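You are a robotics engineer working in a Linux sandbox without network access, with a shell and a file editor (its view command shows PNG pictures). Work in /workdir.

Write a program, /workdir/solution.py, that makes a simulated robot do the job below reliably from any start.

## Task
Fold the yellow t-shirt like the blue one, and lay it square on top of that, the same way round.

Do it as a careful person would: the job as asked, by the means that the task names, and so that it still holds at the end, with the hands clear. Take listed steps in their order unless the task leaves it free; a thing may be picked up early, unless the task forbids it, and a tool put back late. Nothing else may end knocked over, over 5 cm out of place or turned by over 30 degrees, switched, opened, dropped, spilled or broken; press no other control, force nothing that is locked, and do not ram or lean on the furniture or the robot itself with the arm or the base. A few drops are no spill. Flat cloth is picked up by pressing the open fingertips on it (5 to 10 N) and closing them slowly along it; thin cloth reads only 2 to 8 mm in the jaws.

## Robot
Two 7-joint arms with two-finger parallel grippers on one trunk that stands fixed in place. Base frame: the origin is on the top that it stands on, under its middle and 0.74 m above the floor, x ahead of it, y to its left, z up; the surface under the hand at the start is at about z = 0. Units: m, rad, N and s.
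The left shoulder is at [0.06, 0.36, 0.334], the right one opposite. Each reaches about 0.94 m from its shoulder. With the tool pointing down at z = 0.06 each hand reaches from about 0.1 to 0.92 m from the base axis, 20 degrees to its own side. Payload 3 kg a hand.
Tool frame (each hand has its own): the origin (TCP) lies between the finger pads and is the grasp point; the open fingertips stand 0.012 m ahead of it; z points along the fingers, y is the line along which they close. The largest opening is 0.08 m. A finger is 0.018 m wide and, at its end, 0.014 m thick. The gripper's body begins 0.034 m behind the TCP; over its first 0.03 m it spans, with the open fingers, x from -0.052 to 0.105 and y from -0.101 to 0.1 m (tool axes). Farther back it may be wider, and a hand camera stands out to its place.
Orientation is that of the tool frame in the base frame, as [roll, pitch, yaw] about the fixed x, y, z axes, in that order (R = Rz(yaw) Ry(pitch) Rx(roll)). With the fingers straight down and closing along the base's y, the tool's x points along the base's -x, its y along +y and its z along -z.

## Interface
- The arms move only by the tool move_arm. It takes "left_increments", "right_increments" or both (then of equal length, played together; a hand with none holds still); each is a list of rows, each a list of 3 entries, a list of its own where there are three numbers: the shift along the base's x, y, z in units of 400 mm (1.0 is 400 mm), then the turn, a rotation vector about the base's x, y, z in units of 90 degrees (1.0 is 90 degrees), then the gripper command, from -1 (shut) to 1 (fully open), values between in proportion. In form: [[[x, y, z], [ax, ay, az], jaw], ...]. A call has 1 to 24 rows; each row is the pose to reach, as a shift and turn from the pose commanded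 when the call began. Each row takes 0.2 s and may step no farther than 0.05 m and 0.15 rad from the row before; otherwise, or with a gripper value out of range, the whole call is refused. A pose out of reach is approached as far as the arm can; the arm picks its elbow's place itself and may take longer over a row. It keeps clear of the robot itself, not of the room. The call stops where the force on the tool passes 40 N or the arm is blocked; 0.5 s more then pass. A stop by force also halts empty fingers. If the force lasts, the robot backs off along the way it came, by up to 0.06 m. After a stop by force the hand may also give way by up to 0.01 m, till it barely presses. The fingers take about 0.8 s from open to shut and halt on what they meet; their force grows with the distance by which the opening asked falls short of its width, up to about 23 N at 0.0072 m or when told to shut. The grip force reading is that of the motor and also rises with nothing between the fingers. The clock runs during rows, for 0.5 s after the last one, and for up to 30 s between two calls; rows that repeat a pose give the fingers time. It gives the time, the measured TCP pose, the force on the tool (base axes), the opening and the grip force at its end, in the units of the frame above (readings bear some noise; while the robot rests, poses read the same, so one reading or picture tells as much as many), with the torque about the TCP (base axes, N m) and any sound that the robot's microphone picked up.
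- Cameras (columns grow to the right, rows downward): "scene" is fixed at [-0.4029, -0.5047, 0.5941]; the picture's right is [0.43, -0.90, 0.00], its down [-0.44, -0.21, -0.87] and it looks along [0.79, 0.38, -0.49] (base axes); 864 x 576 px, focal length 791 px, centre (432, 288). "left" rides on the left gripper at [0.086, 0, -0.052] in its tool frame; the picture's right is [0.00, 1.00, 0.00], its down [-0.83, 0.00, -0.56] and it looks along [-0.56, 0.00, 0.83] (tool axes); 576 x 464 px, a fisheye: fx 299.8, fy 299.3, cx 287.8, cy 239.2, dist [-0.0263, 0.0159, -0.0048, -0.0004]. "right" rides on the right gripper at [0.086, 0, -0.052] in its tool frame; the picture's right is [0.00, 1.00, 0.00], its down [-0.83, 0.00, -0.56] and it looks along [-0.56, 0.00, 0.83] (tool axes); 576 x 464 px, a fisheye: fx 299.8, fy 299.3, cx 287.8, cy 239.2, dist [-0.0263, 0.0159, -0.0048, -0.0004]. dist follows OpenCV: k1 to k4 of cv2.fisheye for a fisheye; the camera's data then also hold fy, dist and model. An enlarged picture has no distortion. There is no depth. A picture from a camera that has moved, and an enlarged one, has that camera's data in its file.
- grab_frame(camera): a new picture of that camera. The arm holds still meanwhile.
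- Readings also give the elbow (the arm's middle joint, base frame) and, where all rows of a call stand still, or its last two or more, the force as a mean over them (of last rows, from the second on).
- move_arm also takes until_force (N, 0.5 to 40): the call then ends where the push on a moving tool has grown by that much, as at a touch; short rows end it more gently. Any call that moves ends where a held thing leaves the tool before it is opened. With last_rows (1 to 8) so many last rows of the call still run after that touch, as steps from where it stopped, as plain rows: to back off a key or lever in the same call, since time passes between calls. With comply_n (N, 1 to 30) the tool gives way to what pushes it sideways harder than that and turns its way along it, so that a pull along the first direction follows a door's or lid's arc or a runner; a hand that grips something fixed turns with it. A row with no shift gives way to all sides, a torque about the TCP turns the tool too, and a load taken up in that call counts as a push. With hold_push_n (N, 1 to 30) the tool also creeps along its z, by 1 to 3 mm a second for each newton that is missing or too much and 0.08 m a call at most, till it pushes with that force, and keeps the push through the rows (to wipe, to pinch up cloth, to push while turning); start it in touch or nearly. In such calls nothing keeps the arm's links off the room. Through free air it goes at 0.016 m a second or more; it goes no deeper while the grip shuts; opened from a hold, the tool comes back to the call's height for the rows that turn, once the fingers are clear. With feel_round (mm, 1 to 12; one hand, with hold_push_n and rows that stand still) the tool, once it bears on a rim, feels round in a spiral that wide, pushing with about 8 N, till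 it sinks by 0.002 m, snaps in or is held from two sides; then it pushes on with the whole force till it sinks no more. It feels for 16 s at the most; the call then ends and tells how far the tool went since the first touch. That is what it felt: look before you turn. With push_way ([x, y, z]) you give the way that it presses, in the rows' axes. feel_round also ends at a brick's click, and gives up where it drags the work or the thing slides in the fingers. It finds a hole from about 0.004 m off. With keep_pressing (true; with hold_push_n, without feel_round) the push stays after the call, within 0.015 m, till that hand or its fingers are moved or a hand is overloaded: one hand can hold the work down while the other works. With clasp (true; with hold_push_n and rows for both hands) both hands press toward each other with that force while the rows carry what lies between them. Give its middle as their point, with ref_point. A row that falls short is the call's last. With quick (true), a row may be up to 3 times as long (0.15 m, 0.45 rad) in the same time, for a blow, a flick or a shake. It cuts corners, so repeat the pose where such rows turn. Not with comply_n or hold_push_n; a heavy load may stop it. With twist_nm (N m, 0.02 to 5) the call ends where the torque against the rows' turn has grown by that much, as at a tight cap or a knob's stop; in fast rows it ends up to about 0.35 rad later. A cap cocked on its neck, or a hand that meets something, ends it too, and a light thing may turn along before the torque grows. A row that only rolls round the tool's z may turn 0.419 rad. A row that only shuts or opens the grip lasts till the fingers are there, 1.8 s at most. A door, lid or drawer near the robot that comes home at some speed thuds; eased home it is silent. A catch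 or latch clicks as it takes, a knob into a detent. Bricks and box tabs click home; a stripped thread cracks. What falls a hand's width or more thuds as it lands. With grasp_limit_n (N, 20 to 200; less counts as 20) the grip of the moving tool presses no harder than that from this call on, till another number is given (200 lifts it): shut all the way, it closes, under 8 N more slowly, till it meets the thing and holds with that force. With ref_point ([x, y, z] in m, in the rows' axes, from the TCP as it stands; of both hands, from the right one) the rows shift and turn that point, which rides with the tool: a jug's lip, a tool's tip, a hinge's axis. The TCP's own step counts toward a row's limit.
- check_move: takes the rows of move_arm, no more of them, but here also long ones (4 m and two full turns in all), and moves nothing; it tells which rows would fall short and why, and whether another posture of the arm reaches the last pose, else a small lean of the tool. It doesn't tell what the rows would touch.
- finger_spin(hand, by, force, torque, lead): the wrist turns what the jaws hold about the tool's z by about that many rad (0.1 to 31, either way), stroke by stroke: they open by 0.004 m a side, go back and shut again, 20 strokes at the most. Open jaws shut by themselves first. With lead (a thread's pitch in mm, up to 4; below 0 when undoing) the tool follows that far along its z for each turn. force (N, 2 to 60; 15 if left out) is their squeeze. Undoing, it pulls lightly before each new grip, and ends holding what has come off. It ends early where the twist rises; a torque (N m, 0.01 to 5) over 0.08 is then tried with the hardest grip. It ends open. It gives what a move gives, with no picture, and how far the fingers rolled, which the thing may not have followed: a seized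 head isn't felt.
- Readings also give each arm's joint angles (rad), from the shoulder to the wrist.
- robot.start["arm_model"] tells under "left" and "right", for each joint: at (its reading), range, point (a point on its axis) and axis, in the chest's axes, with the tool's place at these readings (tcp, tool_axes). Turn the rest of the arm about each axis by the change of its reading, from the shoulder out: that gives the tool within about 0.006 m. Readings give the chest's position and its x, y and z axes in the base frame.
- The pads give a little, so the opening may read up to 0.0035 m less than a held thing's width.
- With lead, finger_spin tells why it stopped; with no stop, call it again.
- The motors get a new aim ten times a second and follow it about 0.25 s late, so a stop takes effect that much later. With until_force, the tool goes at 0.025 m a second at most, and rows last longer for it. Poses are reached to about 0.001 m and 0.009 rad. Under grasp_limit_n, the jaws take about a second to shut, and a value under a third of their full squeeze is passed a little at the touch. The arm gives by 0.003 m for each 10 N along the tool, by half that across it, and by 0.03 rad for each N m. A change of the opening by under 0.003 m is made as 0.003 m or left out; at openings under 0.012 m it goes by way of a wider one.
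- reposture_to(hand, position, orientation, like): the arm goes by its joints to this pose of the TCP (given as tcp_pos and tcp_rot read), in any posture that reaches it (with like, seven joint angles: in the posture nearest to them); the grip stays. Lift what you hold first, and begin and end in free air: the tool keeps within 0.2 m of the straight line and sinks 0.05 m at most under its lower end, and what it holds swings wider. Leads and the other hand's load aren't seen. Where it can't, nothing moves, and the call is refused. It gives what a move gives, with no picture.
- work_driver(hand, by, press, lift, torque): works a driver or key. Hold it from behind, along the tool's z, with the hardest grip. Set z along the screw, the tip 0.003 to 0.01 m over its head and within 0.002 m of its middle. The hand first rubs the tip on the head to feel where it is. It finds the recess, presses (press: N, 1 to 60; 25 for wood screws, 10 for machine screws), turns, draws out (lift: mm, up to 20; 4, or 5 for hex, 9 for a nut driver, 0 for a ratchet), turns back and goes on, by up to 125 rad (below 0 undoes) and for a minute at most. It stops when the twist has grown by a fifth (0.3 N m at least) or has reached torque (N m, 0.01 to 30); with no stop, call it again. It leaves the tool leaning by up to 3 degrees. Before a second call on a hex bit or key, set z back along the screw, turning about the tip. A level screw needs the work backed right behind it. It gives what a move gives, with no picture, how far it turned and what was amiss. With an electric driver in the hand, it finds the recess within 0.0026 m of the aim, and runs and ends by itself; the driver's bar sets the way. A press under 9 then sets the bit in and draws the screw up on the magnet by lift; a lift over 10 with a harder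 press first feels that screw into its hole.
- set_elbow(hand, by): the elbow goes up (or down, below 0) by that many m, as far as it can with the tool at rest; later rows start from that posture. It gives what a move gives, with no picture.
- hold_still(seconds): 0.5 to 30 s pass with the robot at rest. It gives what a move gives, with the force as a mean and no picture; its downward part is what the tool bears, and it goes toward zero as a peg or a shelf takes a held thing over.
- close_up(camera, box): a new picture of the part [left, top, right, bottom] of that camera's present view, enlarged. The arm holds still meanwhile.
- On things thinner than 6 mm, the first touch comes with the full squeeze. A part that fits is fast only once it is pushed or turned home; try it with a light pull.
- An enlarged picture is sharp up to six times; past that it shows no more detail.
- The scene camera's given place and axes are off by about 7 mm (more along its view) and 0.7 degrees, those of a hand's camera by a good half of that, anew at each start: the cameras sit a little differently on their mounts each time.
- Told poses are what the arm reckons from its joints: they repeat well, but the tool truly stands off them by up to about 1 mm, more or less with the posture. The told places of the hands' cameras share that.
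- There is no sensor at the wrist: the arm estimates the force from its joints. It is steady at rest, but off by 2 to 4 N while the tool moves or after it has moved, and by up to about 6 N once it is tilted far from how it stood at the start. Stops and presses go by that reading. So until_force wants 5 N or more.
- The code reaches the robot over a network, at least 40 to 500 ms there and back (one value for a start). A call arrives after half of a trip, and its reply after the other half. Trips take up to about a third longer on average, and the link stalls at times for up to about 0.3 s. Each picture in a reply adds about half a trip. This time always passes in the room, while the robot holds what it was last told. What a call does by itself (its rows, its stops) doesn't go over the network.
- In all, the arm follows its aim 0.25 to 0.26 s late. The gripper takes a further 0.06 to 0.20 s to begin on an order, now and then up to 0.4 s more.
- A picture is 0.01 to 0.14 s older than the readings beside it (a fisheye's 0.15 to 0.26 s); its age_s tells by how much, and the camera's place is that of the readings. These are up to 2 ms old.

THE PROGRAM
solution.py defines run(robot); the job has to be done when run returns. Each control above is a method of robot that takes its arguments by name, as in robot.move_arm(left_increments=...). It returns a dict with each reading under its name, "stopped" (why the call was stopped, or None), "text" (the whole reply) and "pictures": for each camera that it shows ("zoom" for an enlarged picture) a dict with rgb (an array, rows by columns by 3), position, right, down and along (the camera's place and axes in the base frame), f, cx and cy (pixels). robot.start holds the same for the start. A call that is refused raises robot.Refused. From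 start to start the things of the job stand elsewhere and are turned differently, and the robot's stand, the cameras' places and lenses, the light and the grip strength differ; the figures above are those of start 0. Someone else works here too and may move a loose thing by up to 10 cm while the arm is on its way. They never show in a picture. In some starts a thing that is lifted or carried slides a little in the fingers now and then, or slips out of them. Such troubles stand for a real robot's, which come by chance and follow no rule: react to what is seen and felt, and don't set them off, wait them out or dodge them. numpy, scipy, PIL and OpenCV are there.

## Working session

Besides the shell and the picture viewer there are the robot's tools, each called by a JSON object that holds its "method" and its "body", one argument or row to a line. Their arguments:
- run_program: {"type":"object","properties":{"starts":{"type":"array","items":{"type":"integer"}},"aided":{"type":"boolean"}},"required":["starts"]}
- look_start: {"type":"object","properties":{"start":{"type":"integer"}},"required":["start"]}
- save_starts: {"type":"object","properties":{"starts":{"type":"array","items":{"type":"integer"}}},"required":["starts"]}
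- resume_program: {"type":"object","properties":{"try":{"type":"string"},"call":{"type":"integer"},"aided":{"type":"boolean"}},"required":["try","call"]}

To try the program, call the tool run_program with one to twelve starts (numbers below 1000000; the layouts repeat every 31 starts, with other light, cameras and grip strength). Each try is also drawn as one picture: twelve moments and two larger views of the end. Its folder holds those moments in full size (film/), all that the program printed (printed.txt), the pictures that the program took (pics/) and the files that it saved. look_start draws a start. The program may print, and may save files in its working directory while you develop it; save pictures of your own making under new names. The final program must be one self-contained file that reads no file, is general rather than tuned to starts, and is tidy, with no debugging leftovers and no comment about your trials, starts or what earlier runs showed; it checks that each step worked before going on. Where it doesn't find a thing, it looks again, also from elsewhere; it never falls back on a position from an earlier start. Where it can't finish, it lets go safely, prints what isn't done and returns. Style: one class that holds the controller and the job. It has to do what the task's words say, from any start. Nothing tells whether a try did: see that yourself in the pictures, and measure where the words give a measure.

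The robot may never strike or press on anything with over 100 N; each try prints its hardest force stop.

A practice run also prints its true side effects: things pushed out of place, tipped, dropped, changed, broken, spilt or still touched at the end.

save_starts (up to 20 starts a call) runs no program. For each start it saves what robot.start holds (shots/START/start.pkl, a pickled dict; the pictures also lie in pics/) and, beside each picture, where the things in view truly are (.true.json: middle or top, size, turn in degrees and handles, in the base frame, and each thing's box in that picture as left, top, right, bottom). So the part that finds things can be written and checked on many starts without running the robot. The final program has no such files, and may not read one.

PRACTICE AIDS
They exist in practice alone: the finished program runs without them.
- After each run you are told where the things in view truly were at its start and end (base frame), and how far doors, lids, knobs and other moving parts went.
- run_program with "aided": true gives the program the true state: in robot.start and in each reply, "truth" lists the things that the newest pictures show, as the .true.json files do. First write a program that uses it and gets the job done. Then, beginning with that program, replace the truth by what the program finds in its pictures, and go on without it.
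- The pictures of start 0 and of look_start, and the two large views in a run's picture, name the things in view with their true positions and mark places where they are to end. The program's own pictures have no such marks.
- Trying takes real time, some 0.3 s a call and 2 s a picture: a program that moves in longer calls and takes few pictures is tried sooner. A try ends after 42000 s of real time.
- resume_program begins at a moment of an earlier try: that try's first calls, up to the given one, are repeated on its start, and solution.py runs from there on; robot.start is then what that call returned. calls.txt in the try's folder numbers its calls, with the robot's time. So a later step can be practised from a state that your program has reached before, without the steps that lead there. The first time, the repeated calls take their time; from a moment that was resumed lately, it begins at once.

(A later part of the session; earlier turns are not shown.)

```bash
cd /workdir && cat src/40_job.py
```

```text
    # ---------------------------------------------------------------- looking

    def survey(self):
        """Find the pile and the shirt, from other places too if need be, and map the table."""
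        for over in (None, (0.4, 0.1), (0.3, 0.55), (0.3, -0.55)):
            self.park(over)
            pictures = {h: self.photo(h) for h in HANDS}
            shirt = self.yellow(np.where(MAP[..., 1:] > 0, *(self.top_view(pictures[h], 0.01) for h in HANDS)))
            piles = [(abs(pile.middle[1] - self.pose[h][1]), pile) for h in HANDS if (pile := self.find_pile(pictures[h]))]
            if piles:
                self.pile = min(piles, key=lambda found: found[0])[1]
            if shirt.any() and (piles or self.pile and self.beyond(self.pile, MAP[shirt]).min() < 0):
                self.shirt_at = MAP[shirt].mean(0)
                self.map_table(pictures)
                self.trace("survey", table=self.table, walls=self.walls, pile=np.hstack(self.pile), shirt=self.shirt_at)
                return
        raise Trouble("the yellow shirt or the blue one is not to be seen")

    def close_look(self, place):
        """A sharp picture from above a place."""
        hand = self.park(place)
        self.trace("look", hand=hand)
        return self.robot.close_up(camera=hand, box=[108, 20, 468, 380])["pictures"]["zoom"]

    def look(self, height=0.004):
        """A sharp picture of the shirt, and its patch on the map."""
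        for _ in range(3):
            picture, expected = self.close_look(self.shirt_at), self.shirt_at
            view = self.top_view(picture, height)
            mask = self.yellow(view)
            self.trace("view", view=view)
            if not mask.any():
                self.survey()
                continue
            self.shirt_at = MAP[mask].mean(0)
            if np.linalg.norm(self.shirt_at - expected) < 0.1:
                return picture, mask
        raise Trouble("the shirt is not to be seen whole")

    def within(self, mask, point, inset):
        """The point of a patch nearest to one given that lies inset from its rim and clear of the table's edge."""
        points = MAP[(ndimage.distance_transform_edt(mask) * CELL >= inset) & (MAP[..., 0] < self.table[0] - 0.025)]
        if not len(points):
            raise Trouble("no part of the shirt lies where it can be pinched")
        return points[np.argmin(np.linalg.norm(points - point, axis=1))]

    def corner_near(self, mask, point, way):
        """The shirt's corner that points that way near a point."""
        near = mask & (np.linalg.norm(MAP - point, axis=2) < 0.045) & (MAP[..., 0] < self.table[0])
        return self.tip_of(near, way)[0] if near.any() else point

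    # ------------------------------------------------------------ spreading out

    def hang_length(self, hand):
        """How far the shirt hangs below a hand, as the other hand's camera sees it."""
        picture, top = self.photo(OTHER[hand]), self.pose[hand][:3]
        across = np.r_[left_of(unit(top[:2] - picture["position"][:2])), 0]
        drop, aside = np.meshgrid(np.arange(0, top[2] + 0.03, CELL), np.arange(-0.2, 0.2, CELL), indexing="ij")
        mask = self.yellow(self.sample(picture, top + aside[..., None] * across - drop[..., None] * [0, 0, 1]))
        if not mask.any():
            raise Trouble("the shirt does not hang from the hand")
        return min(drop[mask].max(), 0.5)

    def take_lowest(self, hand):
        """Let the shirt hang from a hand, trail its lowest end onto the table and pinch that with the other hand."""
        other, side, spot = OTHER[hand], SIDE[hand], self.free_spot()
        held, idle = self.pose[hand], self.pose[other]
        watch = self.at(other, spot + [0.02, -side * 0.3], 0.34, side * np.pi / 2, tilt=-0.3, opening=0.08)
        aside = self.at(other, (max(idle[0], 0.36), -side * max(-side * idle[1], -side * watch[1])), max(idle[2], 0.32))
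        yaw = np.clip(held[3] * -side, 0.0, 2.0) * -side
        self.go({hand: [self.at(hand, 0.7 * held[:2] + 0.3 * spot, max(0.3, held[2])), self.at(hand, spot, 0.55, yaw)],
                 other: [aside, watch]}, [LOOSE, HOLDING])
        length = self.hang_length(hand)
        self.trace("state", length=length)
        self.go({hand: [self.at(hand, spot, min(length + 0.02, 0.54)),
                        self.at(hand, spot + [0.03, side * 0.25], max(length - 0.21, 0.1))],
                 other: [self.at(other, spot + [0.02, -side * 0.26], 0.32, tilt=0.0),
                         self.at(other, spot + [0.02, -side * 0.07], 0.24, tilt=0.25)]}, [LOOSE, HOLDING], 0.035)
        view = self.top_view(self.photo(other), 0.004)
        mask = self.yellow(view) & (np.linalg.norm(MAP - spot, axis=2) < 0.2)
        if not mask.any():
            raise Trouble("the shirt's end did not reach the table")
        tip, out = self.tip_of(mask, [0, -side])
        self.trace("tip", view=view, points=[tip])
        self.take(({other: Grip(tip - 0.018 * out, left_of(out), 0.04, anchored=False)}, {}))
        return length

    def hand_over_hand(self, hand, from_corner):
        """Work on to a cuff and the opposite hem corner, and lay the shirt down from those."""
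        for turn in range(6):
            if self.take_lowest(hand) > 0.42 and (turn or from_corner):
                middle = 1.5 * self.free_spot()[1]
                self.go({h: [self.at(h, self.pose[h], 0.15 + self.pose[h][2] / 2),
                             self.at(h, (0.42, middle + SIDE[h] * 0.2), 0.37)] for h in HANDS}, [LOOSE, HOLDING])
                span = self.stretch(0.53)
                if span > 0.435:
                    cloth = [(0, left, 0) for left in np.linspace(-span, span, 5) / 2]
                    cloth += [(outward, side * left, -0.03) for outward, left in ((0.23, 0.1), (0.17, 0.18)) for side in (1, -1)]
                    spot = self.find_spot(span, 0.29, cloth, (0.26, 0))
                    self.lay(spot, span - 0.01, 0.26)
                    self.shirt_at = spot.middle + 0.1 * along(spot.heading)
                    return
            self.release([hand], 0.07)
            hand = OTHER[hand]
        raise Trouble("the shirt does not come to hang by its corners")

    def pick_up(self, mask, choices):
        """Pinch an end of the shirt by the handiest of some choices of hand and the end's heading; gives the hand."""
        free = mask & (self.beyond(self.pile, MAP) > 0.04)

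        def grip_at(angle):
            if free.sum() < 400:
                return Grip(self.within(mask, self.pile.middle, 0.02), along(angle), 0.05, PILE_TOP + 0.01, False)
            tip, out = self.tip_of(free, along(angle))
            return Grip(self.within(mask, tip - 0.018 * out, 0.005), left_of(out), 0.05, 0.002, False)

        def cost(option):
            hand, grip = option
            return (self.reach(hand, grip.place, 0.42) + max(0, 0.06 - self.room_at(grip.place)[0])
                    + max(0, grip.place[0] - self.table[0] + 0.04) + 0.01 * self.chance.random())

        options = sorted(((hand, grip_at(angle)) for hand, angle in choices), key=cost)
        hand, = self.take(*(({hand: grip}, {}) for hand, grip in options[:6]))
        return hand

    def shake_out(self):
        """Pick the shirt up by any end and get it by two opposite corners."""
        self.survey()
        _, mask = self.look(0.012)
        self.hand_over_hand(self.pick_up(mask, product(HANDS, np.arange(0, 6.2, 0.5))), from_corner=False)

    def side_spot(self, neck):
        """The spot for the shirt laid down from one side, with its neck to the left (1) or right (-1)."""
        cloth = [(outward, neck * left, -0.03) for outward in (0, 0.08, 0.16, 0.235)
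                 for left in (-0.197, -0.09, 0.02, 0.12, 0.22)]
        return self.find_spot(0.37, 0.33, cloth + [(0.325, neck * 0.118, 0.025)], (0.06, -neck * 0.19))

    def turn_over(self, shoulder, hem):
        """Lift the shirt by a shoulder and the hem on that side, and trail it down with that side nearest."""
        neck = np.sign(shoulder.place[1] - hem.place[1])
        grips = dict(zip(HANDS, (shoulder, hem)[::int(neck)]))
        spot = self.side_spot(neck)
        apart = grips["left"].place - grips["right"].place
        turn = wrap(spot.heading + np.pi / 2 - heading(apart))
        way = self.laying(spot, min(np.linalg.norm(apart), 0.34), 0.34, turn)
        for h in HANDS:
            way[h].insert(0, (*(0.6 * grips[h].place + 0.4 * np.array(way[h][0][:2])), 0.2, 0.4 * turn))
        self.follow({h: poses[:2] for h, poses in self.take((grips, way)).items()})
        self.lay(spot, self.stretch(0.395), 0.34)
        self.shirt_at = spot.middle + 0.13 * along(spot.heading)

    def seam_grip(self, lie, mask, point):
        """A pinch along the shirt's top edge, at a depth and side."""
        return Grip(self.within(mask, lie.collar + point @ lie.frame, 0.012), lie.frame[1], 0.04, anchored=False,
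                    least=BOTH_LAYERS)

    def open_out(self):
        """From the slanting lie, lift the far shoulder and its hem corner; from any other, try a corner not yet held.

        A shirt whose hem would end out of one hand's reach is taken by its far sleeve, which changes its ends."""
        for _ in range(6):
            self.survey()
            _, mask = self.look()
            lie = self.fit_slanting(mask)
            neck = -int(np.sign(lie.frame[0, 1]))
            wanted = neck if self.side_spot(neck).cost < self.side_spot(-neck).cost + 0.02 else -neck
            neck_hand, hem_hand = HANDS[::wanted]
            self.trace("slanting", shape=lie.shape, error=lie.error, neck=neck, wanted=wanted, lines=[lie.corners])
            if lie.error > 0.01 or lie.shape[3] > -0.1:
                self.hand_over_hand(self.pick_up(mask, [(hem_hand, -wanted * angle) for angle in (0.4, 0.7)]), lie.error < 0.018)
            elif neck != wanted:
                self.take(({neck_hand: self.seam_grip(lie, mask, SLEEVE_GRIP)}, {}))
                self.hand_over_hand(neck_hand, True)
            else:
                tip, out = self.tip_of(mask, unit(lie.corners[0] - lie.corners[-1]))
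                self.turn_over(self.seam_grip(lie, mask, SHOULDER_GRIP), Grip(tip - 0.018 * out, left_of(out), 0.045, anchored=False))
                self.face_up = 0.0
                return
        raise Mess("the shirt does not lie spread between its corners")

    def lay_flat(self):
        """Turn the shirt over till it lies flat on its face with the near side folded in; gives how it lies.

        Each turn changes the face, so what the neckline shows is added up over all looks."""
        far_lengths = [LENGTH]
        for _ in range(7):
            picture, mask = self.look()
            lie = self.fit_flat(mask)
            front = self.neckline(picture, lie.collar, lie.frame, 0.004, (0.3, 1.45))[0]
            near_top, near_hem, far_pit, far_hem, near_length, far_length, _, _ = lie.shape
            self.trace("lie", shape=lie.shape, error=lie.error, front=front, lines=[lie.corners])
            self.face_up += front - 0.37
            far_lengths.append(far_length)
            if lie.error > 0.016 or near_top + far_pit < 0.17 or max(far_lengths[-2:]) < 0.398:
                break
            clean = lie.error < 0.006 and min(near_length, far_length) > 0.408
            if clean and self.face_up < 0 and 0.072 < near_top < 0.097 and 0.205 < near_hem + far_hem < 0.25:
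                return lie, mask
            shoulder, out = self.seam_grip(lie, mask, SHOULDER_GRIP), unit(lie.corners[1] - lie.corners[0])
            corner = self.corner_near(mask, lie.corners[1], out + lie.frame[0])
            hem = self.within(mask, corner - 0.07 * out - 0.014 * lie.frame[0], 0.011)
            self.trace("grips", points=[shoulder.place, hem])
            self.turn_over(shoulder, Grip(hem, out, 0.04, anchored=False, least=BOTH_LAYERS))
            self.face_up = -self.face_up
        raise Mess("the shirt does not come to lie flat")

    # ------------------------------------------------------------------ folding

    def fold_side(self):
        """With the shirt flat on its face, fold the far hem corner and sleeve in to the blue shirt's width."""
        lie, mask = self.lay_flat()
        down = unit(lie.corners[0] - lie.corners[-1])
        out = left_of(down) * np.sign(lie.frame[1] @ left_of(down))
        top = lie.collar + [0.03, np.clip(WIDTHS[0] - lie.shape[0], 0.077, 0.088)] @ lie.frame
        crease = unit(lie.corners[0] + WIDTHS[1] * out - top)
        out = unit(out - (out @ crease) * crease)
        corner = self.corner_near(mask, lie.corners[1], out + down)
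        pair = [Grip(self.within(mask, lie.corners[4], 0.016), out, 0.032),
                Grip(self.within(mask, corner - 0.009 * out - 0.012 * down, 0.006), out, 0.032)]
        grips, way = dict(zip(HANDS, sorted(pair, key=lambda grip: -grip.place[1]))), {}
        for h, grip in grips.items():
            held = grip.place - grip.gap / 2 * out
            radius = (held - top) @ out
            height, tug = (0.028, 0.008 * out - 0.004 * down) if grip is pair[0] else (0.022, 0.006 * out)
            way[h] = self.and_off([(*(held - radius * (1 - c) * out - tug * (c < 0)), height + s * max(radius, 0.02), 0)
                                   for c, s in ((0.55, 0.55), (0.0, 0.9), (-0.65, 0.55), (-1.0, 0.0))])
        self.trace("fold", points=[g.place for g in pair], lines=[[top, top + 0.4 * crease]])
        self.put(self.take((grips, way)))
        self.collar = heading(-down)

    def tuck_in(self):
        """Fold in what still sticks out at the strip's sides; gives the strip and its patch."""
        for _ in range(4):
            _, mask = self.look(0.006)
            strip = self.fit_box(mask, self.collar)
            rim, across = self.outline(mask), along(strip.heading + np.pi / 2)
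            aside = (rim - strip.middle) @ across
            tip, over = rim[np.argmax(np.abs(aside))], np.abs(aside).max() - strip.width / 2
            self.trace("strip", box=np.hstack(strip), over=over, lines=[self.rim_of(strip)])
            past = np.max((strip.middle - rim) @ along(strip.heading)) - strip.length / 2
            self.trace("past", past=past)
            if not (0.402 < strip.length < 0.45 and 0.15 < strip.width < 0.184 and past < 0.018):
                break
            if over < 0.015:
                return strip, mask
            out = across * np.sign((tip - strip.middle) @ across)
            grip = Grip(self.within(mask, tip - 0.007 * out, 0.006), out, 0.026)
            held = grip.place - 0.013 * out
            travel = (held - strip.middle) @ out - strip.width / 2 + np.clip(1.7 * over, 0.04, 0.09)
            way = self.and_off([(*(held - share * travel * out), 0.033 + rise * travel, 0)
                                for share, rise in ((0.15, 0.2), (0.45, 0.35), (0.8, 0.2), (1.0, 0.0))])
            self.put(self.take(*self.either_hand(grip, way)))
        raise Mess("the shirt's sides are not folded in neatly")

    def end_grips(self, mask, out, bite, least):
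        """Two pinches, the left one first, through all layers of the end that lies along out; and how deep they reach."""
        ends = self.end_of(MAP[mask], out)
        inner = (ends @ out).min() - bite
        gaps = np.minimum(ends @ out - inner + 0.008, 0.08)
        return [Grip(end + (inner + gap / 2 - end @ out) * out, out, gap, 0.14 * bite, True, 0.11, least)
                for end, gap in zip(ends, gaps)], inner

    def fold_in_half(self):
        """Carry the strip's hem over to its collar, having drawn it in till both hands reach that far."""
        strip, mask = self.tuck_in()
        out = -along(strip.heading)
        pair, inner = self.end_grips(mask, out, 0.025, 0.0015)
        rest = self.end_of(MAP[mask], -out)
        landing = rest.mean(0) + 0.012 * out
        radius, aside = (inner - landing @ out) / 2, (landing - (pair[0].place + pair[1].place) / 2) @ left_of(out)
        pulls = np.maximum(abs(landing[1]) - np.array([0.175, 0.21, 0.245, 0.275]), 0.0) / abs(out[1])
        crease = landing + (radius + 0.01) * out + np.outer([-0.09, 0, 0.09], left_of(out))
        rooms = {pull: min(self.room_at(crease + pull * out).min(), 0.025) for pull in pulls}
        options = []
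        for order, pull in product((1, -1), [pull for pull, room in rooms.items() if room > max(rooms.values()) - 0.01]):
            stations = [(0.3 * pull - 0.015, 0.075, 0), (pull + min(pull, 0.028) - 0.045, 0.13, 0)]
            stations += [(pull - (1 - c) * radius, 0.03 + s * radius, (1 - c) / 2)
                         for c, s in ((-0.1, 0.86), (-0.55, 0.58), (-0.9, 0.2), (-1.0, 0.0))]
            grips = dict(zip(HANDS[::order], pair))
            options.append((grips, {h: self.and_off([(*(grip.place + (ahead - grip.gap / 2) * out + share * aside * left_of(out)),
                                                      height, 0) for ahead, height, share in stations])
                                    for h, grip in grips.items()}))
        self.trace("half", landing=landing, radius=radius, points=[*(g.place for g in pair), *rest])
        route = self.take(*options[:5], easy=3.0)
        rest += np.mean([route[h][-2, :2] for h in HANDS], 0) - landing
        shift = np.zeros(2)
        for first in (0, 1, 1):
            for poses in route.values():
                poses[1, :2] -= (shift @ out) * out
            self.follow({h: poses[first:3] for h, poses in route.items()}, 0.03)
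            if not all(self.holds(h) for h in HANDS):
                raise Mess("the shirt slipped from the fingers")
            shift = self.end_shift(rest, -out)
            if shift @ out > -0.018:
                break
        route = {h: poses[3:] + np.outer([0.6, 1, 1, 1], np.r_[shift, np.zeros(5)]) for h, poses in route.items()}
        self.put(self.clear([(route, [HOLDING] * 4)]))
        self.shirt_at, self.collar = rest.mean(0) + shift + 0.1 * out, heading(-out)

    def end_shift(self, expected, way):
        """How far the strip's end on the table lies from where it is expected, as the hands' cameras see it."""
        shifts = []
        for h in HANDS:
            view = self.top_view(self.photo(h), 0.01)
            window = Box(expected.mean(0), heading(way), 0.26, 0.3)
            points = MAP[self.yellow(view) & (self.beyond(window, MAP) < 0)]
            if len(points) > 1500:
                ends = self.end_of(points, way)
                self.trace("hem", view=view, shift=np.mean(ends - expected, 0), spans=np.linalg.norm([ends[0] - ends[1], expected[0] - expected[1]], axis=1), points=[*expected, *ends])
                if abs(np.diff(ends - expected, axis=0)[0] @ left_of(way)) < 0.02:
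                    shifts.append(np.mean(ends - expected, 0))
        if not shifts:
            return np.zeros(2)
        return np.clip(np.mean(shifts, 0), -0.06, 0.06)

    # ----------------------------------------------------------------- stacking

    def inspect(self, level):
        """The folded shirt's picture, patch and rectangle, having seen that it is neat and of the right size."""
        picture, mask = self.look(level + 0.01)
        box = self.fit_box(mask, self.collar)
        self.collar = box.heading
        over, fill = self.beyond(box, self.outline(mask)).max(), mask.sum() * CELL ** 2 / (box.length * box.width)
        self.trace("packet", box=np.hstack(box), over=over, fill=fill, lines=[self.rim_of(box), self.rim_of(self.pile)])
        if not (0.195 < box.length < 0.245 and 0.155 < box.width < 0.193 and over < 0.015 and fill > 0.96):
            raise Mess("the shirt is not folded neatly")
        return picture, mask, box

    def staging(self, half, hang):
        """Spots where both hands can lay the folded shirt's fold, each with the hand that then draws it home by its
        corner, and where the fold's middle is to come.

        A shirt drawn by a corner swings in behind it, as a trailer does, and is pulled a little longer."""
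        length, swing, miss = (g.ravel() for g in np.meshgrid(np.arange(0, 0.41, 0.02), np.linspace(-1.4, 1.4, 29),
                                                              np.linspace(-0.06, 0.06, 5)))
        unswung = 2 * np.arctan(np.tan(swing / 2) * np.exp(-length / TRAILER))
        final, found = self.pile.heading + miss, []
        angle = final + swing - unswung
        ends = self.placed(self.pile.middle, final, (0.004 - hang / 2, 0)) + 0.017 * (length > 0)[:, None] * along(final).T
        sides = {h: SIDE[h] * half * np.sign(np.cos(self.pile.heading)) for h in HANDS}
        for lead in HANDS:
            goals = self.placed(ends, final, (0, sides[lead]))
            corners = goals + length[:, None] * along(final - np.arctan2(sides[lead], hang / 2) - unswung).T
            middles = self.placed(corners, angle, (0, -sides[lead]))
            cost = 0.03 * (length > 0) + 0.1 * length + 0.02 * swing ** 2 + 0.4 * np.abs(miss) + self.reach(lead, goals, 0.24)
            cost += middles[:, 0] < ends[:, 0] - 0.01
            for h in HANDS:
                low, high = (self.placed(middles, angle, (ahead, sides[h])) for ahead in (0, 1.2 * hang))
                cost += self.reach(h, low, 0.3) + self.reach(h, high, 0.0)
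                cost += 2 * np.maximum(0, high[:, 0] - min(self.walls[1] - 0.05, self.table[0]))
            for best in np.argsort(cost)[[0, 40]]:
                found.append((Spot(middles[best], angle[best], cost[best]), lead, Spot(ends[best], final[best], 0.0)))
        return sorted(found, key=lambda option: option[0].cost)

    def carrying(self, grips, start, spot, lead, end, hang):
        """The hands' ways that lift the folded shirt by its fold, trail it down at a spot and draw it on to the pile.

        The fold's middle goes from start by that spot to the spot end, and the hands turn with it while the shirt hangs."""
        out, ahead = grips[lead].out, along(spot.heading)
        turn, rest = wrap(spot.heading - heading(out)), wrap(end.heading - spot.heading)
        level = PILE_TOP * (self.beyond(self.pile, spot.middle + 0.85 * hang * ahead) < 0)
        stations = [(*(spot.middle + outward * hang * ahead), PILE_TOP + 0.034 + up * (hang + level - PILE_TOP), turn, roll)
                    for outward, up, roll in ((1.2, 1.15, 0), (1.17, 0.96, 0), (0.79, 0.82, 0), (0.38, 0.5, -0.16),
                                              (0.11, 0.14, -0.4), (0, 0, -0.4))]
        x, y, z = stations[0][:3]
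        middle = np.array([(*start, 0.1, 0, 0), (*start, z, 0, 0),
                           (max(0.36, (start[0] + x) / 2), (start[1] + y) / 2, z + 0.01, 0.6 * turn, 0), *stations,
                           (*end.middle, stations[-1][2], turn + rest, -0.4)])
        ways = {}
        for h, grip in grips.items():
            way = middle.copy()
            way[:, :2] += (grip.place - start) @ left_of(out) * along(heading(out) + np.pi / 2 + way[:, 3]).T
            laid, home = way[-2:]
            if h == lead:
                halfway = laid + (home - laid) * [0.5, 0.5, 0, 0.7, 0]
                after = [laid, laid, halfway, home, home + [*(-0.05 * along(self.pile.heading)), 0.03, 0, 0]]
            else:
                away = laid + [0, 0.08 * SIDE[h], 0.16, 0, 0.4]
                away[:2] += unit(away[:2] - self.shoulder(h)) * max(0, 0.36 - np.linalg.norm(away[:2] - self.shoulder(h)))
                after = [laid + [*(-0.05 * ahead), 0.03, 0, 0]] + [away] * 4
            ways[h] = np.vstack([way[:-1], after])
        return ways

    def stack(self):
        """Lift the folded shirt by its fold, with both hands, and lay it on the pile with its collar up."""
        self.survey()
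        if self.beyond(self.pile, self.shirt_at) < 0:
            return
        self.pile = self.find_pile(self.close_look(self.pile.middle)) or self.pile
        _, mask, box = self.inspect(0.0)
        out = -along(box.heading)
        pair, inner = self.end_grips(mask, out, 0.028, 0.003)
        start = box.middle + (inner - box.middle @ out) * out + [0.005, 0]
        hang = inner - np.percentile(MAP[mask] @ out, 0.1)
        grips = dict(zip(HANDS, pair[::int(np.sign(np.cos(self.pile.heading)))]))
        options = self.staging((pair[0].place - pair[1].place) @ left_of(out) / 2, hang)[:3]
        self.trace("carry", hang=hang, gaps=np.array([g.gap for g in pair]), points=[g.place for g in pair],
                   options=[(np.round(np.r_[s.middle - e.middle, s.heading - e.heading, e.heading - self.pile.heading, s.cost], 2).tolist(), h) for s, h, e in options])
        route = self.take(*((grips, self.carrying(grips, start, *option, hang)) for option in options), easy=7.0, patience=8)
        lead = min(HANDS, key=lambda h: route[h][-2, 2])
        self.trace("folding", lead=lead, drawn=route[lead][-2, :2] - route[lead][8, :2], pile=np.hstack(self.pile), end=np.array([route[h][8, 3:6] for h in HANDS]).ravel())
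        self.follow({h: poses[:4] for h, poses in route.items()}, 0.028)
        self.trace("film")
        if not all(self.holds(h) for h in HANDS):
            raise Mess("the folded shirt slipped from the fingers")
        self.shirt_at, self.collar = self.pile.middle, self.pile.heading
        self.follow({h: poses[4:9] for h, poses in route.items()}, 0.02)
        self.put({OTHER[lead]: route[OTHER[lead]][8:10]})
        self.follow({h: poses[10:11] for h, poses in route.items()})
        self.trace("film")
        self.put({h: poses[11:] for h, poses in route.items()}, 0.02)

    def off_edges(self, mask):
        """How far the shirt would have to shift to lie on the pile's middle, and the most by which their edges differ."""
        box = self.bounds(mask, self.pile.heading)
        shift = self.pile.middle - box.middle
        return shift, np.max(np.abs(shift @ axes_of(box.heading)) + np.abs(np.subtract(box[2:], self.pile[2:])) / 2)

    def square_up(self):
        """Draw the shirt by the edge that has to lead, if it does not lie square on the pile."""
        for _ in range(2):
            _, mask = self.look(PILE_TOP + 0.005)
            shift, miss = self.off_edges(mask)
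            middle, turn = self.pile.middle - shift, wrap(self.pile.heading - self.fit_box(mask, self.collar).heading)
            self.trace("square", miss=miss, shift=shift @ axes_of(self.pile.heading), turn=turn, lines=[self.rim_of(self.bounds(mask, self.pile.heading)), self.rim_of(self.pile)])
            if miss < 0.019 or not 0.006 < np.linalg.norm(shift) < 0.06:
                return
            out, points = unit(shift), MAP[mask]
            aside = np.clip(-turn * 0.006 / np.linalg.norm(shift), -0.06, 0.06)
            points = points[np.abs((points - middle) @ left_of(out) - aside) < 0.006]
            grip = Grip(points[np.argmax(points @ out)] - 0.01 * out, out, 0.044, PILE_TOP + 0.004, True, 0.16, 0.002)
            held = grip.place - 0.022 * out
            home = self.pile.middle + axes_of(turn) @ (held - middle) + 0.005 * out
            way = self.and_off([(*(held + share * (home - held)), PILE_TOP + 0.03, share * turn) for share in (0.1, 0.5, 1.0)])
            self.trace("pull", points=[grip.place, home])
            self.put(self.take(*self.either_hand(grip, way)), 0.015)

    def check(self):
        """See that the shirt lies smooth and square on the blue one, with its collar showing in the middle."""
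        picture, mask, box = self.inspect(PILE_TOP - 0.005)
        view, frame = self.top_view(picture, PILE_TOP), -axes_of(box.heading).T
        tips = box.middle + np.percentile((MAP[mask] - box.middle) @ frame[0], 0.1) * frame[0]
        front, offset = self.neckline(picture, tips - 0.016 * frame[0], frame, PILE_TOP + 0.014)
        shading = np.hypot(*np.gradient(cv2.GaussianBlur(self.tints(view)[2], (0, 0), 2)))
        rough = shading[ndimage.binary_erosion(mask, iterations=8) & ((MAP - tips) @ frame[0] > 0.075)].mean()
        blue = ndimage.binary_opening(self.blue(view), iterations=1) & (self.beyond(self.pile, MAP) < 0.05)
        bare = self.beyond(self.bounds(mask, self.pile.heading), MAP[blue]).max(initial=0)
        miss, turn = self.off_edges(mask)[1], wrap(box.heading - self.pile.heading)
        self.trace("check", front=front, offset=offset, bare=bare, rough=rough * 10, miss=miss, turn=turn, size=np.array(self.bounds(mask, box.heading)[2:]))
        if front < 0.4 or abs(offset[1]) > 0.018:
            raise Mess("the collar does not show in the middle")
        if rough > 0.015:
            raise Mess("the shirt does not lie smooth")
        if bare > 0.017 or miss > 0.021 or abs(turn) > 0.17:
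            raise Mess("the shirt does not lie square on the pile")

    # ------------------------------------------------------------------ the job

    def work(self, rounds=4):
        """Go through the steps; one that fails is tried again, and a shirt out of shape is begun anew."""
        steps = (self.shake_out, self.open_out, self.fold_side, self.fold_in_half, self.stack, self.square_up, self.check)
        done = failures = 0
        while done < len(steps):
            try:
                steps[done]()
                done, failures = done + 1, 0
            except (Trouble, self.robot.Refused) as trouble:
                self.trace("state", "TROUBLE", steps[done].__name__, trouble)
                self.let_go()
                failures += 1
                if isinstance(trouble, Mess) or failures > 3:
                    rounds -= 1
                    if not rounds:
                        print(f"Not done: the yellow shirt is not folded and laid on the blue one ({trouble}).")
                        return
                    done = failures = 0
        print("Done: the yellow shirt lies folded on the blue one.")
```

```bash
cd /workdir; ls dev; cat dev/build.sh dev/e12.py dev/devbase.py dev/dryall.sh dev/direct.py dev/carry.py; cat tmp/ed1.py
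```

```text
aims.py
base.py
build.sh
carry.py
crop.py
devbase.py
direct.py
dry.py
dryall.py
dryall.sh
dryearly.py
e1.py
e10.py
e11.py
e12.py
e13.py
e14.py
e15.py
e2.py
e3.py
e4.py
e5.py
e6.py
e7.py
e8.py
e9.py
endpile.py
fits.py
held.py
kin.py
lg.sh
lies.py
lieview.py
m.py
middraw.py
mock.py
necks.py
necktest.py
neckview.py
pileerr.py
presses.py
slant.py
spikes.py
spikes2.py
spots.py
stage.py
synth.py
synth2.py
turns.py
vis.py
z.py
#!/bin/sh
# build.sh [experiment.py]: core for offline tests, and solution.py
cd /workdir; cat src/[0-9]*.py > tmp/core.py
[ -n "$1" ] && cat tmp/core.py dev/devbase.py "$1" > solution.py && python -m py_compile solution.py
true


class Enough(Exception):
    pass


class Timed(Dev):
    def take_lowest(self, hand):
        length = super().take_lowest(hand)
        if self.began > 230:
            raise Enough
        return length

    def shake_out(self):
        self.began = self.state['time']
        if self.began > 230 and self.beyond(self.pile, self.shirt_at) > 0:
            raise Enough
        super().shake_out()


def run(robot):
    x = Timed(robot)
    try:
        x.work(4)
    except Enough:
        x.trace('enough')
        x.let_go()
    x.park()
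    for h in HANDS:
        x.photo(h)


import os, time, pickle


class Dev(ShirtFolder):
    def __init__(self, robot):
        self.t0 = time.time()
        self.S = int(os.getcwd().split('start')[-1].split('_')[0]) if 'start' in os.getcwd() else 0
        self.tee = None
        self.nshot = 0
        super().__init__(robot)
        for h in HANDS:
            if robot.start[h + '_width'] < 0.02:
                self.opening[h] = 0.0
        self.read(robot.start)

    def trace(self, *words, **things):
        np.set_printoptions(precision=3, suppress=True, linewidth=250)
        s = self.state
        view, pts, lines = things.pop('view', None), things.pop('points', ()), things.pop('lines', ())
        if view is not None:
            self.view = view
        if 'image' in things:
            self.nshot += 1
            cv2.imwrite(f'v{self.nshot:02d}_side.png', things.pop('image')[..., ::-1])
        if words[0] == 'look':
            self.photo(things.pop('hand'))
            return
        if words[0] == 'film':
            for c in HANDS + ('scene',):
                self.photo(c)
            words = ('state', 'film')
        if words[0] == 'check':
            for side in (1, -1):
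                try:
                    self.photo(self.park(self.pile.middle + axes_of(self.pile.heading) @ [0, side * 0.3], 0.3))
                except Trouble:
                    pass
        if words[0] == 'view':
            self.shot_y = self.shirt_at[1]
            return
        if words[0] in ('tip', 'hem'):
            self.shot_y = pts[0][1]
        if words[0] in ('stages', 'folding'):
            self.late = True
        if words[0] in ('spot', 'pile', 'floor', 'fits') and not getattr(self, 'verbose', False):
            return
        if view is not None or len(pts) or len(lines):
            self.shot(words[0], self.view, pts, lines)
        if words and words[0] in ('pinched', 'state', 'hanging'):
            words += tuple(f"{h[0]}:{self.pose[h][:6]} F{s[h+'_ft_force']} w={s[h+'_width']} q={np.round(s[h+'_joint angles'],1).tolist()}" for h in HANDS)
        with open('log.txt', 'a') as f:
            print(f"{s['time']:6.1f} {time.time()-self.t0:5.0f}", *words, *(f"{k}={np.round(v,3) if isinstance(v,(float,np.floating,np.ndarray)) else v}" for k, v in things.items()), file=f)

    def photo(self, hand):
        r = self.robot.grab_frame(camera=hand)
        self.state = dict(self.state, time=r.get('time', self.state['time']))
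        for t in r.get('truth', []):
            if 'yellow' in t['name']:
                self.tee = t
                if t.get('own_corners') == getattr(self, 'last_corners', None):
                    continue
                self.last_corners = t.get('own_corners')
                c = np.array(t['own_corners']); a, b = c[1] - c[0], np.array(t['neck']) - c[0]
                self.trace(f'<{hand}>', 'cross', round(a[0] * b[1] - a[1] * b[0], 3), t.get('own_corners'), 'neck', t.get('neck'), 'open', t.get('lies_open'), 'top', t['top_z'], 'rect', np.array(t['corners'])[:, :2].tolist() if t['top_z'] > 0.06 and 'corners' in t else '', {k: v for k, v in t.items() if k not in ('name', 'centre', 'corners', 'top_z', 'own_corners', 'lies_open', 'neck', 'box')} or '')
            elif 'folded' in t['name'] and getattr(self, 'late', False):
                self.trace('   ', t['name'], t['centre'], {k: v for k, v in t.items() if 'deg' in k or 'turn' in k or 'yaw' in k})
        return r['pictures'][hand]

    def send(self, rows, **options):
        r = super().send(rows, **options)
        if r['stopped']:
            self.trace('STOP', r['stopped'][:140])
        return r

    def ease(self, route, stiffness, rounds, scatter=False):
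        r = super().ease(route, stiffness, rounds, scatter)
        self.eases = getattr(self, 'eases', 0) + (rounds > 3)
        if r[2] > 0.008 and rounds > 3 and not scatter:
            ch = {h: np.vstack([self.pose[h], p]) for h, p in r[0].items()}
            n = len(next(iter(ch.values()))) - 1
            f = self.faults({h: self.spread(c, np.full(n, 8))[None] for h, c in ch.items()})[0].reshape(n, 8, -1).max(1)
            names = [h[0] + '.' + k for h in HANDS if h in ch for k in 'joint lag wall mast foot table self'.split()] + ['arms']
            self.trace('  faults', [(int(i), names[j], round(float(f[i, j]), 3)) for i, j in zip(*np.nonzero(f > 0.006))], {h: np.round(p[[0, -1], :6], 2).tolist() for h, p in r[0].items()})
        return r

    def shot(self, tag, view, pts=(), lines=()):
        im = np.ascontiguousarray(view[::-1, ::-1])
        px = lambda p: (int(round((MAP[0, -1, 1] - p[1]) / CELL)), int(round((MAP[-1, 0, 0] - p[0]) / CELL)))
        for x in np.arange(0.1, 0.71, 0.1):
            for y in np.arange(-0.9, 0.91, 0.1):
                cv2.circle(im, px((x, y)), 1 if abs(y) > .01 else 2, (255, 255, 255), -1)
        for i, p in enumerate(pts):
            cv2.circle(im, px(p), 3, [(255, 0, 0), (0, 255, 0), (0, 0, 255), (255, 0, 255), (0, 255, 255)][i % 5], -1)
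        for l in lines:
            cv2.polylines(im, [np.array([px(p) for p in l])], True, (0, 255, 255), 1)
        c = px((0, getattr(self, 'shot_y', -0.35)))[0]
        self.nshot += 1
        cv2.imwrite(f'v{self.nshot:02d}_{tag}.png', im[40:-10, max(c - 210, 0):c + 210, ::-1])
#!/bin/sh
# dryall.sh script STARTS...
cd /workdir; export OMP_NUM_THREADS=1 OPENBLAS_NUM_THREADS=1; s=$1; shift
echo ${@:-$(seq 0 30)} | tr ' ' '\n' | xargs -P 2 -n 1 python dev/$s.py 2>&1 | sort -n | grep -v '^ \?[0-9]*$'
import sys; sys.path[:0]=['/workdir/dev','/workdir']
import carry
from carry import *
D=float(os.environ.get('D',0))
def staging(s,half,hang):
    e=s.pile.middle+(0.004-hang/2+D)*along(s.pile.heading)
    return [(Spot(e,s.pile.heading,0),lead,Spot(e,s.pile.heading,0)) for lead in (HANDS if s.pile.middle[1]>-.36 else HANDS[::-1])][:1]
S.staging=staging
old=S.carrying
def carrying(s,*a):
    w=old(s,*a)
    for h in w: w[h][:,4]*=float(os.environ.get('ROLL',1)); w[h]=w[h][:int(os.environ.get('ROWS',99))]
    return w
S.carrying=carrying
for n in map(int,sys.argv[1:]): one(n)
"""dry run of the carry alone, with details"""
import sys, os, time; sys.path[:0]=['/workdir/dev','/workdir']
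import numpy as np, cv2
import solution as so; from mock import Mock
from solution import *
np.set_printoptions(precision=2,suppress=True,linewidth=220)
def poly(c):
    m=np.zeros(MAP.shape[:2],np.uint8); cv2.fillPoly(m,[np.round(((np.array(c)-MAP[0,0])/CELL)[:,::-1]).astype(np.int32)],1); return m>0
class Stop(Exception): pass
class S(Dev):
    def shot(s,*a,**k): pass
    def look(s,height=0):
        s.park(MAP[s.mask].mean(0)); s.shirt_at=MAP[s.mask].mean(0); s.view=None; return None,s.mask
    def trace(s,*w,**k):
        if w[0]=='plan' and hasattr(s,'seen'): s.seen.append((round(float(k['cost']),1),round(float(k['worst']),3)))
        if w[0]=='carry': s.seen=[]
        if w[0]=='  faults' and os.environ.get('F') and hasattr(s,'seen'): print(w[1])
    def approach(s,*a,**k):
        s.route=super().approach(*a,**k); raise Stop
def one(n):
    x=S(Mock(n)); x.survey(); t=time.time()
    neck=int(os.environ.get('NECK',0)) or min((1,-1),key=lambda k:x.side_spot(k).cost)
    mid,ang,_=x.side_spot(neck); x.collar=ang+neck*np.pi/2
    x.shirt_at=np.array([mid[0]+0.095,neck*0.1]); x.mask=poly(x.rim_of(Box(x.shirt_at,x.collar,.207,.172)))
    try: x.stack()
    except Stop: pass
    except NoWay: print(n,neck,'NOWAY',x.seen); return
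    r=x.route; dev={}
    for h,p in r.items():
        arm=p[2,3]; nominal=np.unwrap(np.arctan2(*(r['left'][2:,:2]-r['right'][2:,:2]).T[::-1])); yaw=p[2:,3]-nominal; yaw=(yaw+np.pi/2)%np.pi-np.pi/2
        z=tool_axes(p[:,3:6])[:,:2,2]; fr=np.stack([along(nominal-np.pi/2).T,along(nominal).T],1)*np.sign(np.cos(x.pile.heading)); c=np.einsum('nij,nj->ni',fr,z[2:])
        dev[h]=f"| {h[0]} yaw {np.abs(yaw[:10]).max():.2f} ahead {c[[4,6,7,8,9],0]} left {c[[0,2,4,7,9],1]}"
    print(n,neck,x.pile.middle,*dev.values(),x.seen,f'{time.time()-t:.0f}s',flush=True)
    if os.environ.get('V'):
        chains={h:np.vstack([x.pose[h],p]) for h,p in r.items()}; k=len(chains['left'])-1
        q={h:x.foresee(h,x.spread(c,np.full(k,8))[None])[0][0,7::8] for h,c in chains.items()}
        for i in range(k): print(i,*(f"{r[h][i,:6]} {q[h][i].round(1)}" for h in HANDS))
if __name__=='__main__':
    for n in map(int,sys.argv[1:]): one(n)
import re
def sub(path, old, new):
    s = open(path).read()
    assert s.count(old) == 1, (path, old[:60], s.count(old))
    open(path, 'w').write(s.replace(old, new))
def between(path, start, end, new):
    s = open(path).read()
    i = s.index(start); j = s.index(end, i + 1) if end else len(s)
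    open(path, 'w').write(s[:i] + new + s[j:])
```

```bash
cd /workdir && cat dev/necks.py dev/necktest.py dev/endpile.py dev/lg.sh; ls runs | tail -20
```

```text
"""collect rectified collar patches of all 'lie' looks"""
import sys,re,pickle; sys.path[:0]=['/workdir/dev','/workdir']
import numpy as np, cv2, glob, vis, os
from solution import *
x=ShirtFolder.__new__(ShirtFolder)
P='/workdir/tmp/necks.pkl'; D=pickle.load(open(P,'rb')) if os.path.exists(P) else {}
for d in sorted(glob.glob('/workdir/runs/0[3-9]*_start*')):
    if not os.path.exists(d+'/log.txt') or not glob.glob(d+'/pics/*zoom.png'): continue
    name=os.path.basename(d).replace('start','')
    if name in D: continue
    want=[(np.array(re.search(r'shape=\[([^]]*)\]',l)[1].split(),float),float(re.search(r'front=([-\d.]+)',l)[1])) for l in open(d+'/log.txt') if ' lie shape' in l]
    D[name]=[]
    for f in sorted(glob.glob(d+'/pics/*zoom.png')):
        if not want: break
        p=vis.load(f); m=x.yellow(x.top_view(p,.004))
        if m.sum()*CELL**2<0.075: continue
        lie=x.fit_flat(m)
        k=[i for i,w in enumerate(want) if np.abs(w[0]-lie.shape)[:6].max()<.003]
        if k: D[name].append((f,lie,want[k[0]][1])); want=want[k[0]+1:]
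    print(name,len(D[name]),flush=True)
    pickle.dump(D,open(P,'wb'))
import sys,re,pickle; sys.path[:0]=['/workdir/dev','/workdir']
import numpy as np, cv2, vis
from solution import *
x=ShirtFolder.__new__(ShirtFolder); D=pickle.load(open('/workdir/tmp/necks.pkl','rb'))
LAB={'034_90':'BFBFB','034_73':'BFB','033_47':'BF','034_86':'BBBFBFB','033_60':'FBFBFB','034_37':'BFB','034_91':'FB','032_31':'FB','032_42':'BFB','032_43':'BFB','032_50':'BFB','033_40':'BFB','033_55':'BFB','033_56':'BFBFBF'}
grid = np.stack(np.meshgrid(np.arange(-0.03, 0.13, 0.001), np.arange(-0.1, 0.1, 0.001), indexing="ij"), 2)
items=[]
for n,lab in LAB.items():
    for i,((f,lie,s),l) in enumerate(zip(D[n],lab)):
        p=vis.load(f); m=x.yellow(x.top_view(p,.004)); d,sd=((MAP[m]-lie.collar)@lie.frame.T).T
        k=np.argmin(np.where(np.abs(sd-.05)<.025,d,9)); tip=np.array([d[k],sd[k]])
        im=x.sample(p, np.dstack([lie.collar + grid @ lie.frame, np.full(grid.shape[:2], .004)]))
        items.append((f'{n}.{i}',l,tip,np.log(im.astype(np.float32).mean(2)+4)))
print(np.array([t for _,_,t,_ in items]).mean(0),np.array([t for _,_,t,_ in items]).std(0))
def score(b,off,arc,rd,rs,sig=2.0,clip=.004):
    dd, dn, nn = (ndimage.gaussian_filter(b, sig, order) for order in ((2, 0), (1, 1), (0, 2)))
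    shifts = np.stack(np.meshgrid(np.arange(-rd, rd+1), np.arange(-rs, rs+1)), 2).reshape(-1, 1, 2)+np.round(off*1000).astype(int)
    angles = np.linspace(*arc, 40); scores=[]
    for deep, wide in NECKLINE:
        line = np.column_stack([0.012 + (deep - 0.012) * np.cos(angles), wide * np.sin(angles)])
        d, n = (normal := np.array([wide * np.cos(angles), (deep - 0.012) * np.sin(angles)])) / np.hypot(*normal)
        cells = tuple(np.moveaxis(np.round((line - grid[0, 0]) / 0.001).astype(int) + shifts, 2, 0))
        scores.append(np.clip(d * d * dd[cells] + 2 * d * n * dn[cells] + n * n * nn[cells], -clip, clip).mean(1))
    return np.mean(scores,0).max()/clip
res=[]
for anch,arc,rd,rs,sig,clip in product((0,1),((.3,1.45),(.6,1.45),(.8,1.45),(.8,1.3),(.95,1.4)),(0,4,8),(8,14),(1.5,2.0),(.004,.008)):
    v=np.array([score(b,anch*(t-[0,.051]),arc,rd,rs,sig,clip) for _,_,t,b in items]); F=np.array([l=='F' for _,l,_,_ in items])
    lv=np.sqrt(np.maximum(v,0)); res.append(((lv[F].mean()-lv[~F].mean())/(lv[F].std()+lv[~F].std()),anch,arc,rd,rs,sig,clip,np.sort(v[~F])[-3:].round(2),np.sort(v[F])[:3].round(2),np.median(v[~F]).round(2),np.median(v[F]).round(2)))
for r in sorted(res,key=lambda r:-r[0])[:14]: print(round(r[0],2),*r[1:])
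print([r for r in sorted(res,key=lambda r:-r[0]) if r[1]==0 and r[5]==2 and r[6]==.004][:3])
import sys; sys.path[:0]=['/workdir/dev','/workdir']
import numpy as np, cv2, glob, vis, os
from solution import *
x=ShirtFolder.__new__(ShirtFolder); ims=[]
for r in sys.argv[1:]:
    for h in HANDS:
        z=sorted(glob.glob(f"/workdir/runs/{r.replace('_','_start')}/pics/*{h}.png"))
        for f in (z[1],z[-1]):
            p=vis.load(f); b=x.find_pile(p)
            if b:
                print(r,os.path.basename(f),np.hstack(b).round(3)); c=b.middle; R=.17; N=280
                g=np.stack(np.meshgrid(c[0]+np.linspace(R,-R,N),c[1]+np.linspace(R,-R,N),indexing='ij'),2)
                im=np.ascontiguousarray(x.sample(p,np.dstack([g,np.full(g.shape[:2],0.03)]))[...,::-1]); cv2.putText(im,f'{r} {os.path.basename(f)[:3]}',(4,16),0,.55,(255,0,255),1); ims.append(im)
ims+=[ims[0]*0]*(-len(ims)%4)
cv2.imwrite('tmp/a.png',np.vstack([np.hstack(ims[i:i+4]) for i in range(0,len(ims),4)]))
#!/bin/sh
# lg.sh RUN START... : short log
r=$1; shift
for s in "$@"; do echo "=== $s"; grep -v " plan \| press \|faults\|pinched\|hanging\|<left>\|<right>\|folded .* t-shirt" /workdir/runs/${r}_start$s/log.txt | sed 's/ l:\[.*q=\[[^]]*\]//' | cut -c1-${W:-200} | grep -v "^ *[0-9.]* *[0-9]* \(tip\|grips\|fold\|state\)$"; done
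031_start29
031_start30
032_start31
032_start42
032_start43
032_start45
032_start50
032_start59
033_start33
033_start40
033_start47
033_start55
033_start56
033_start60
034_start37
034_start44
034_start73
034_start86
034_start90
034_start91
```

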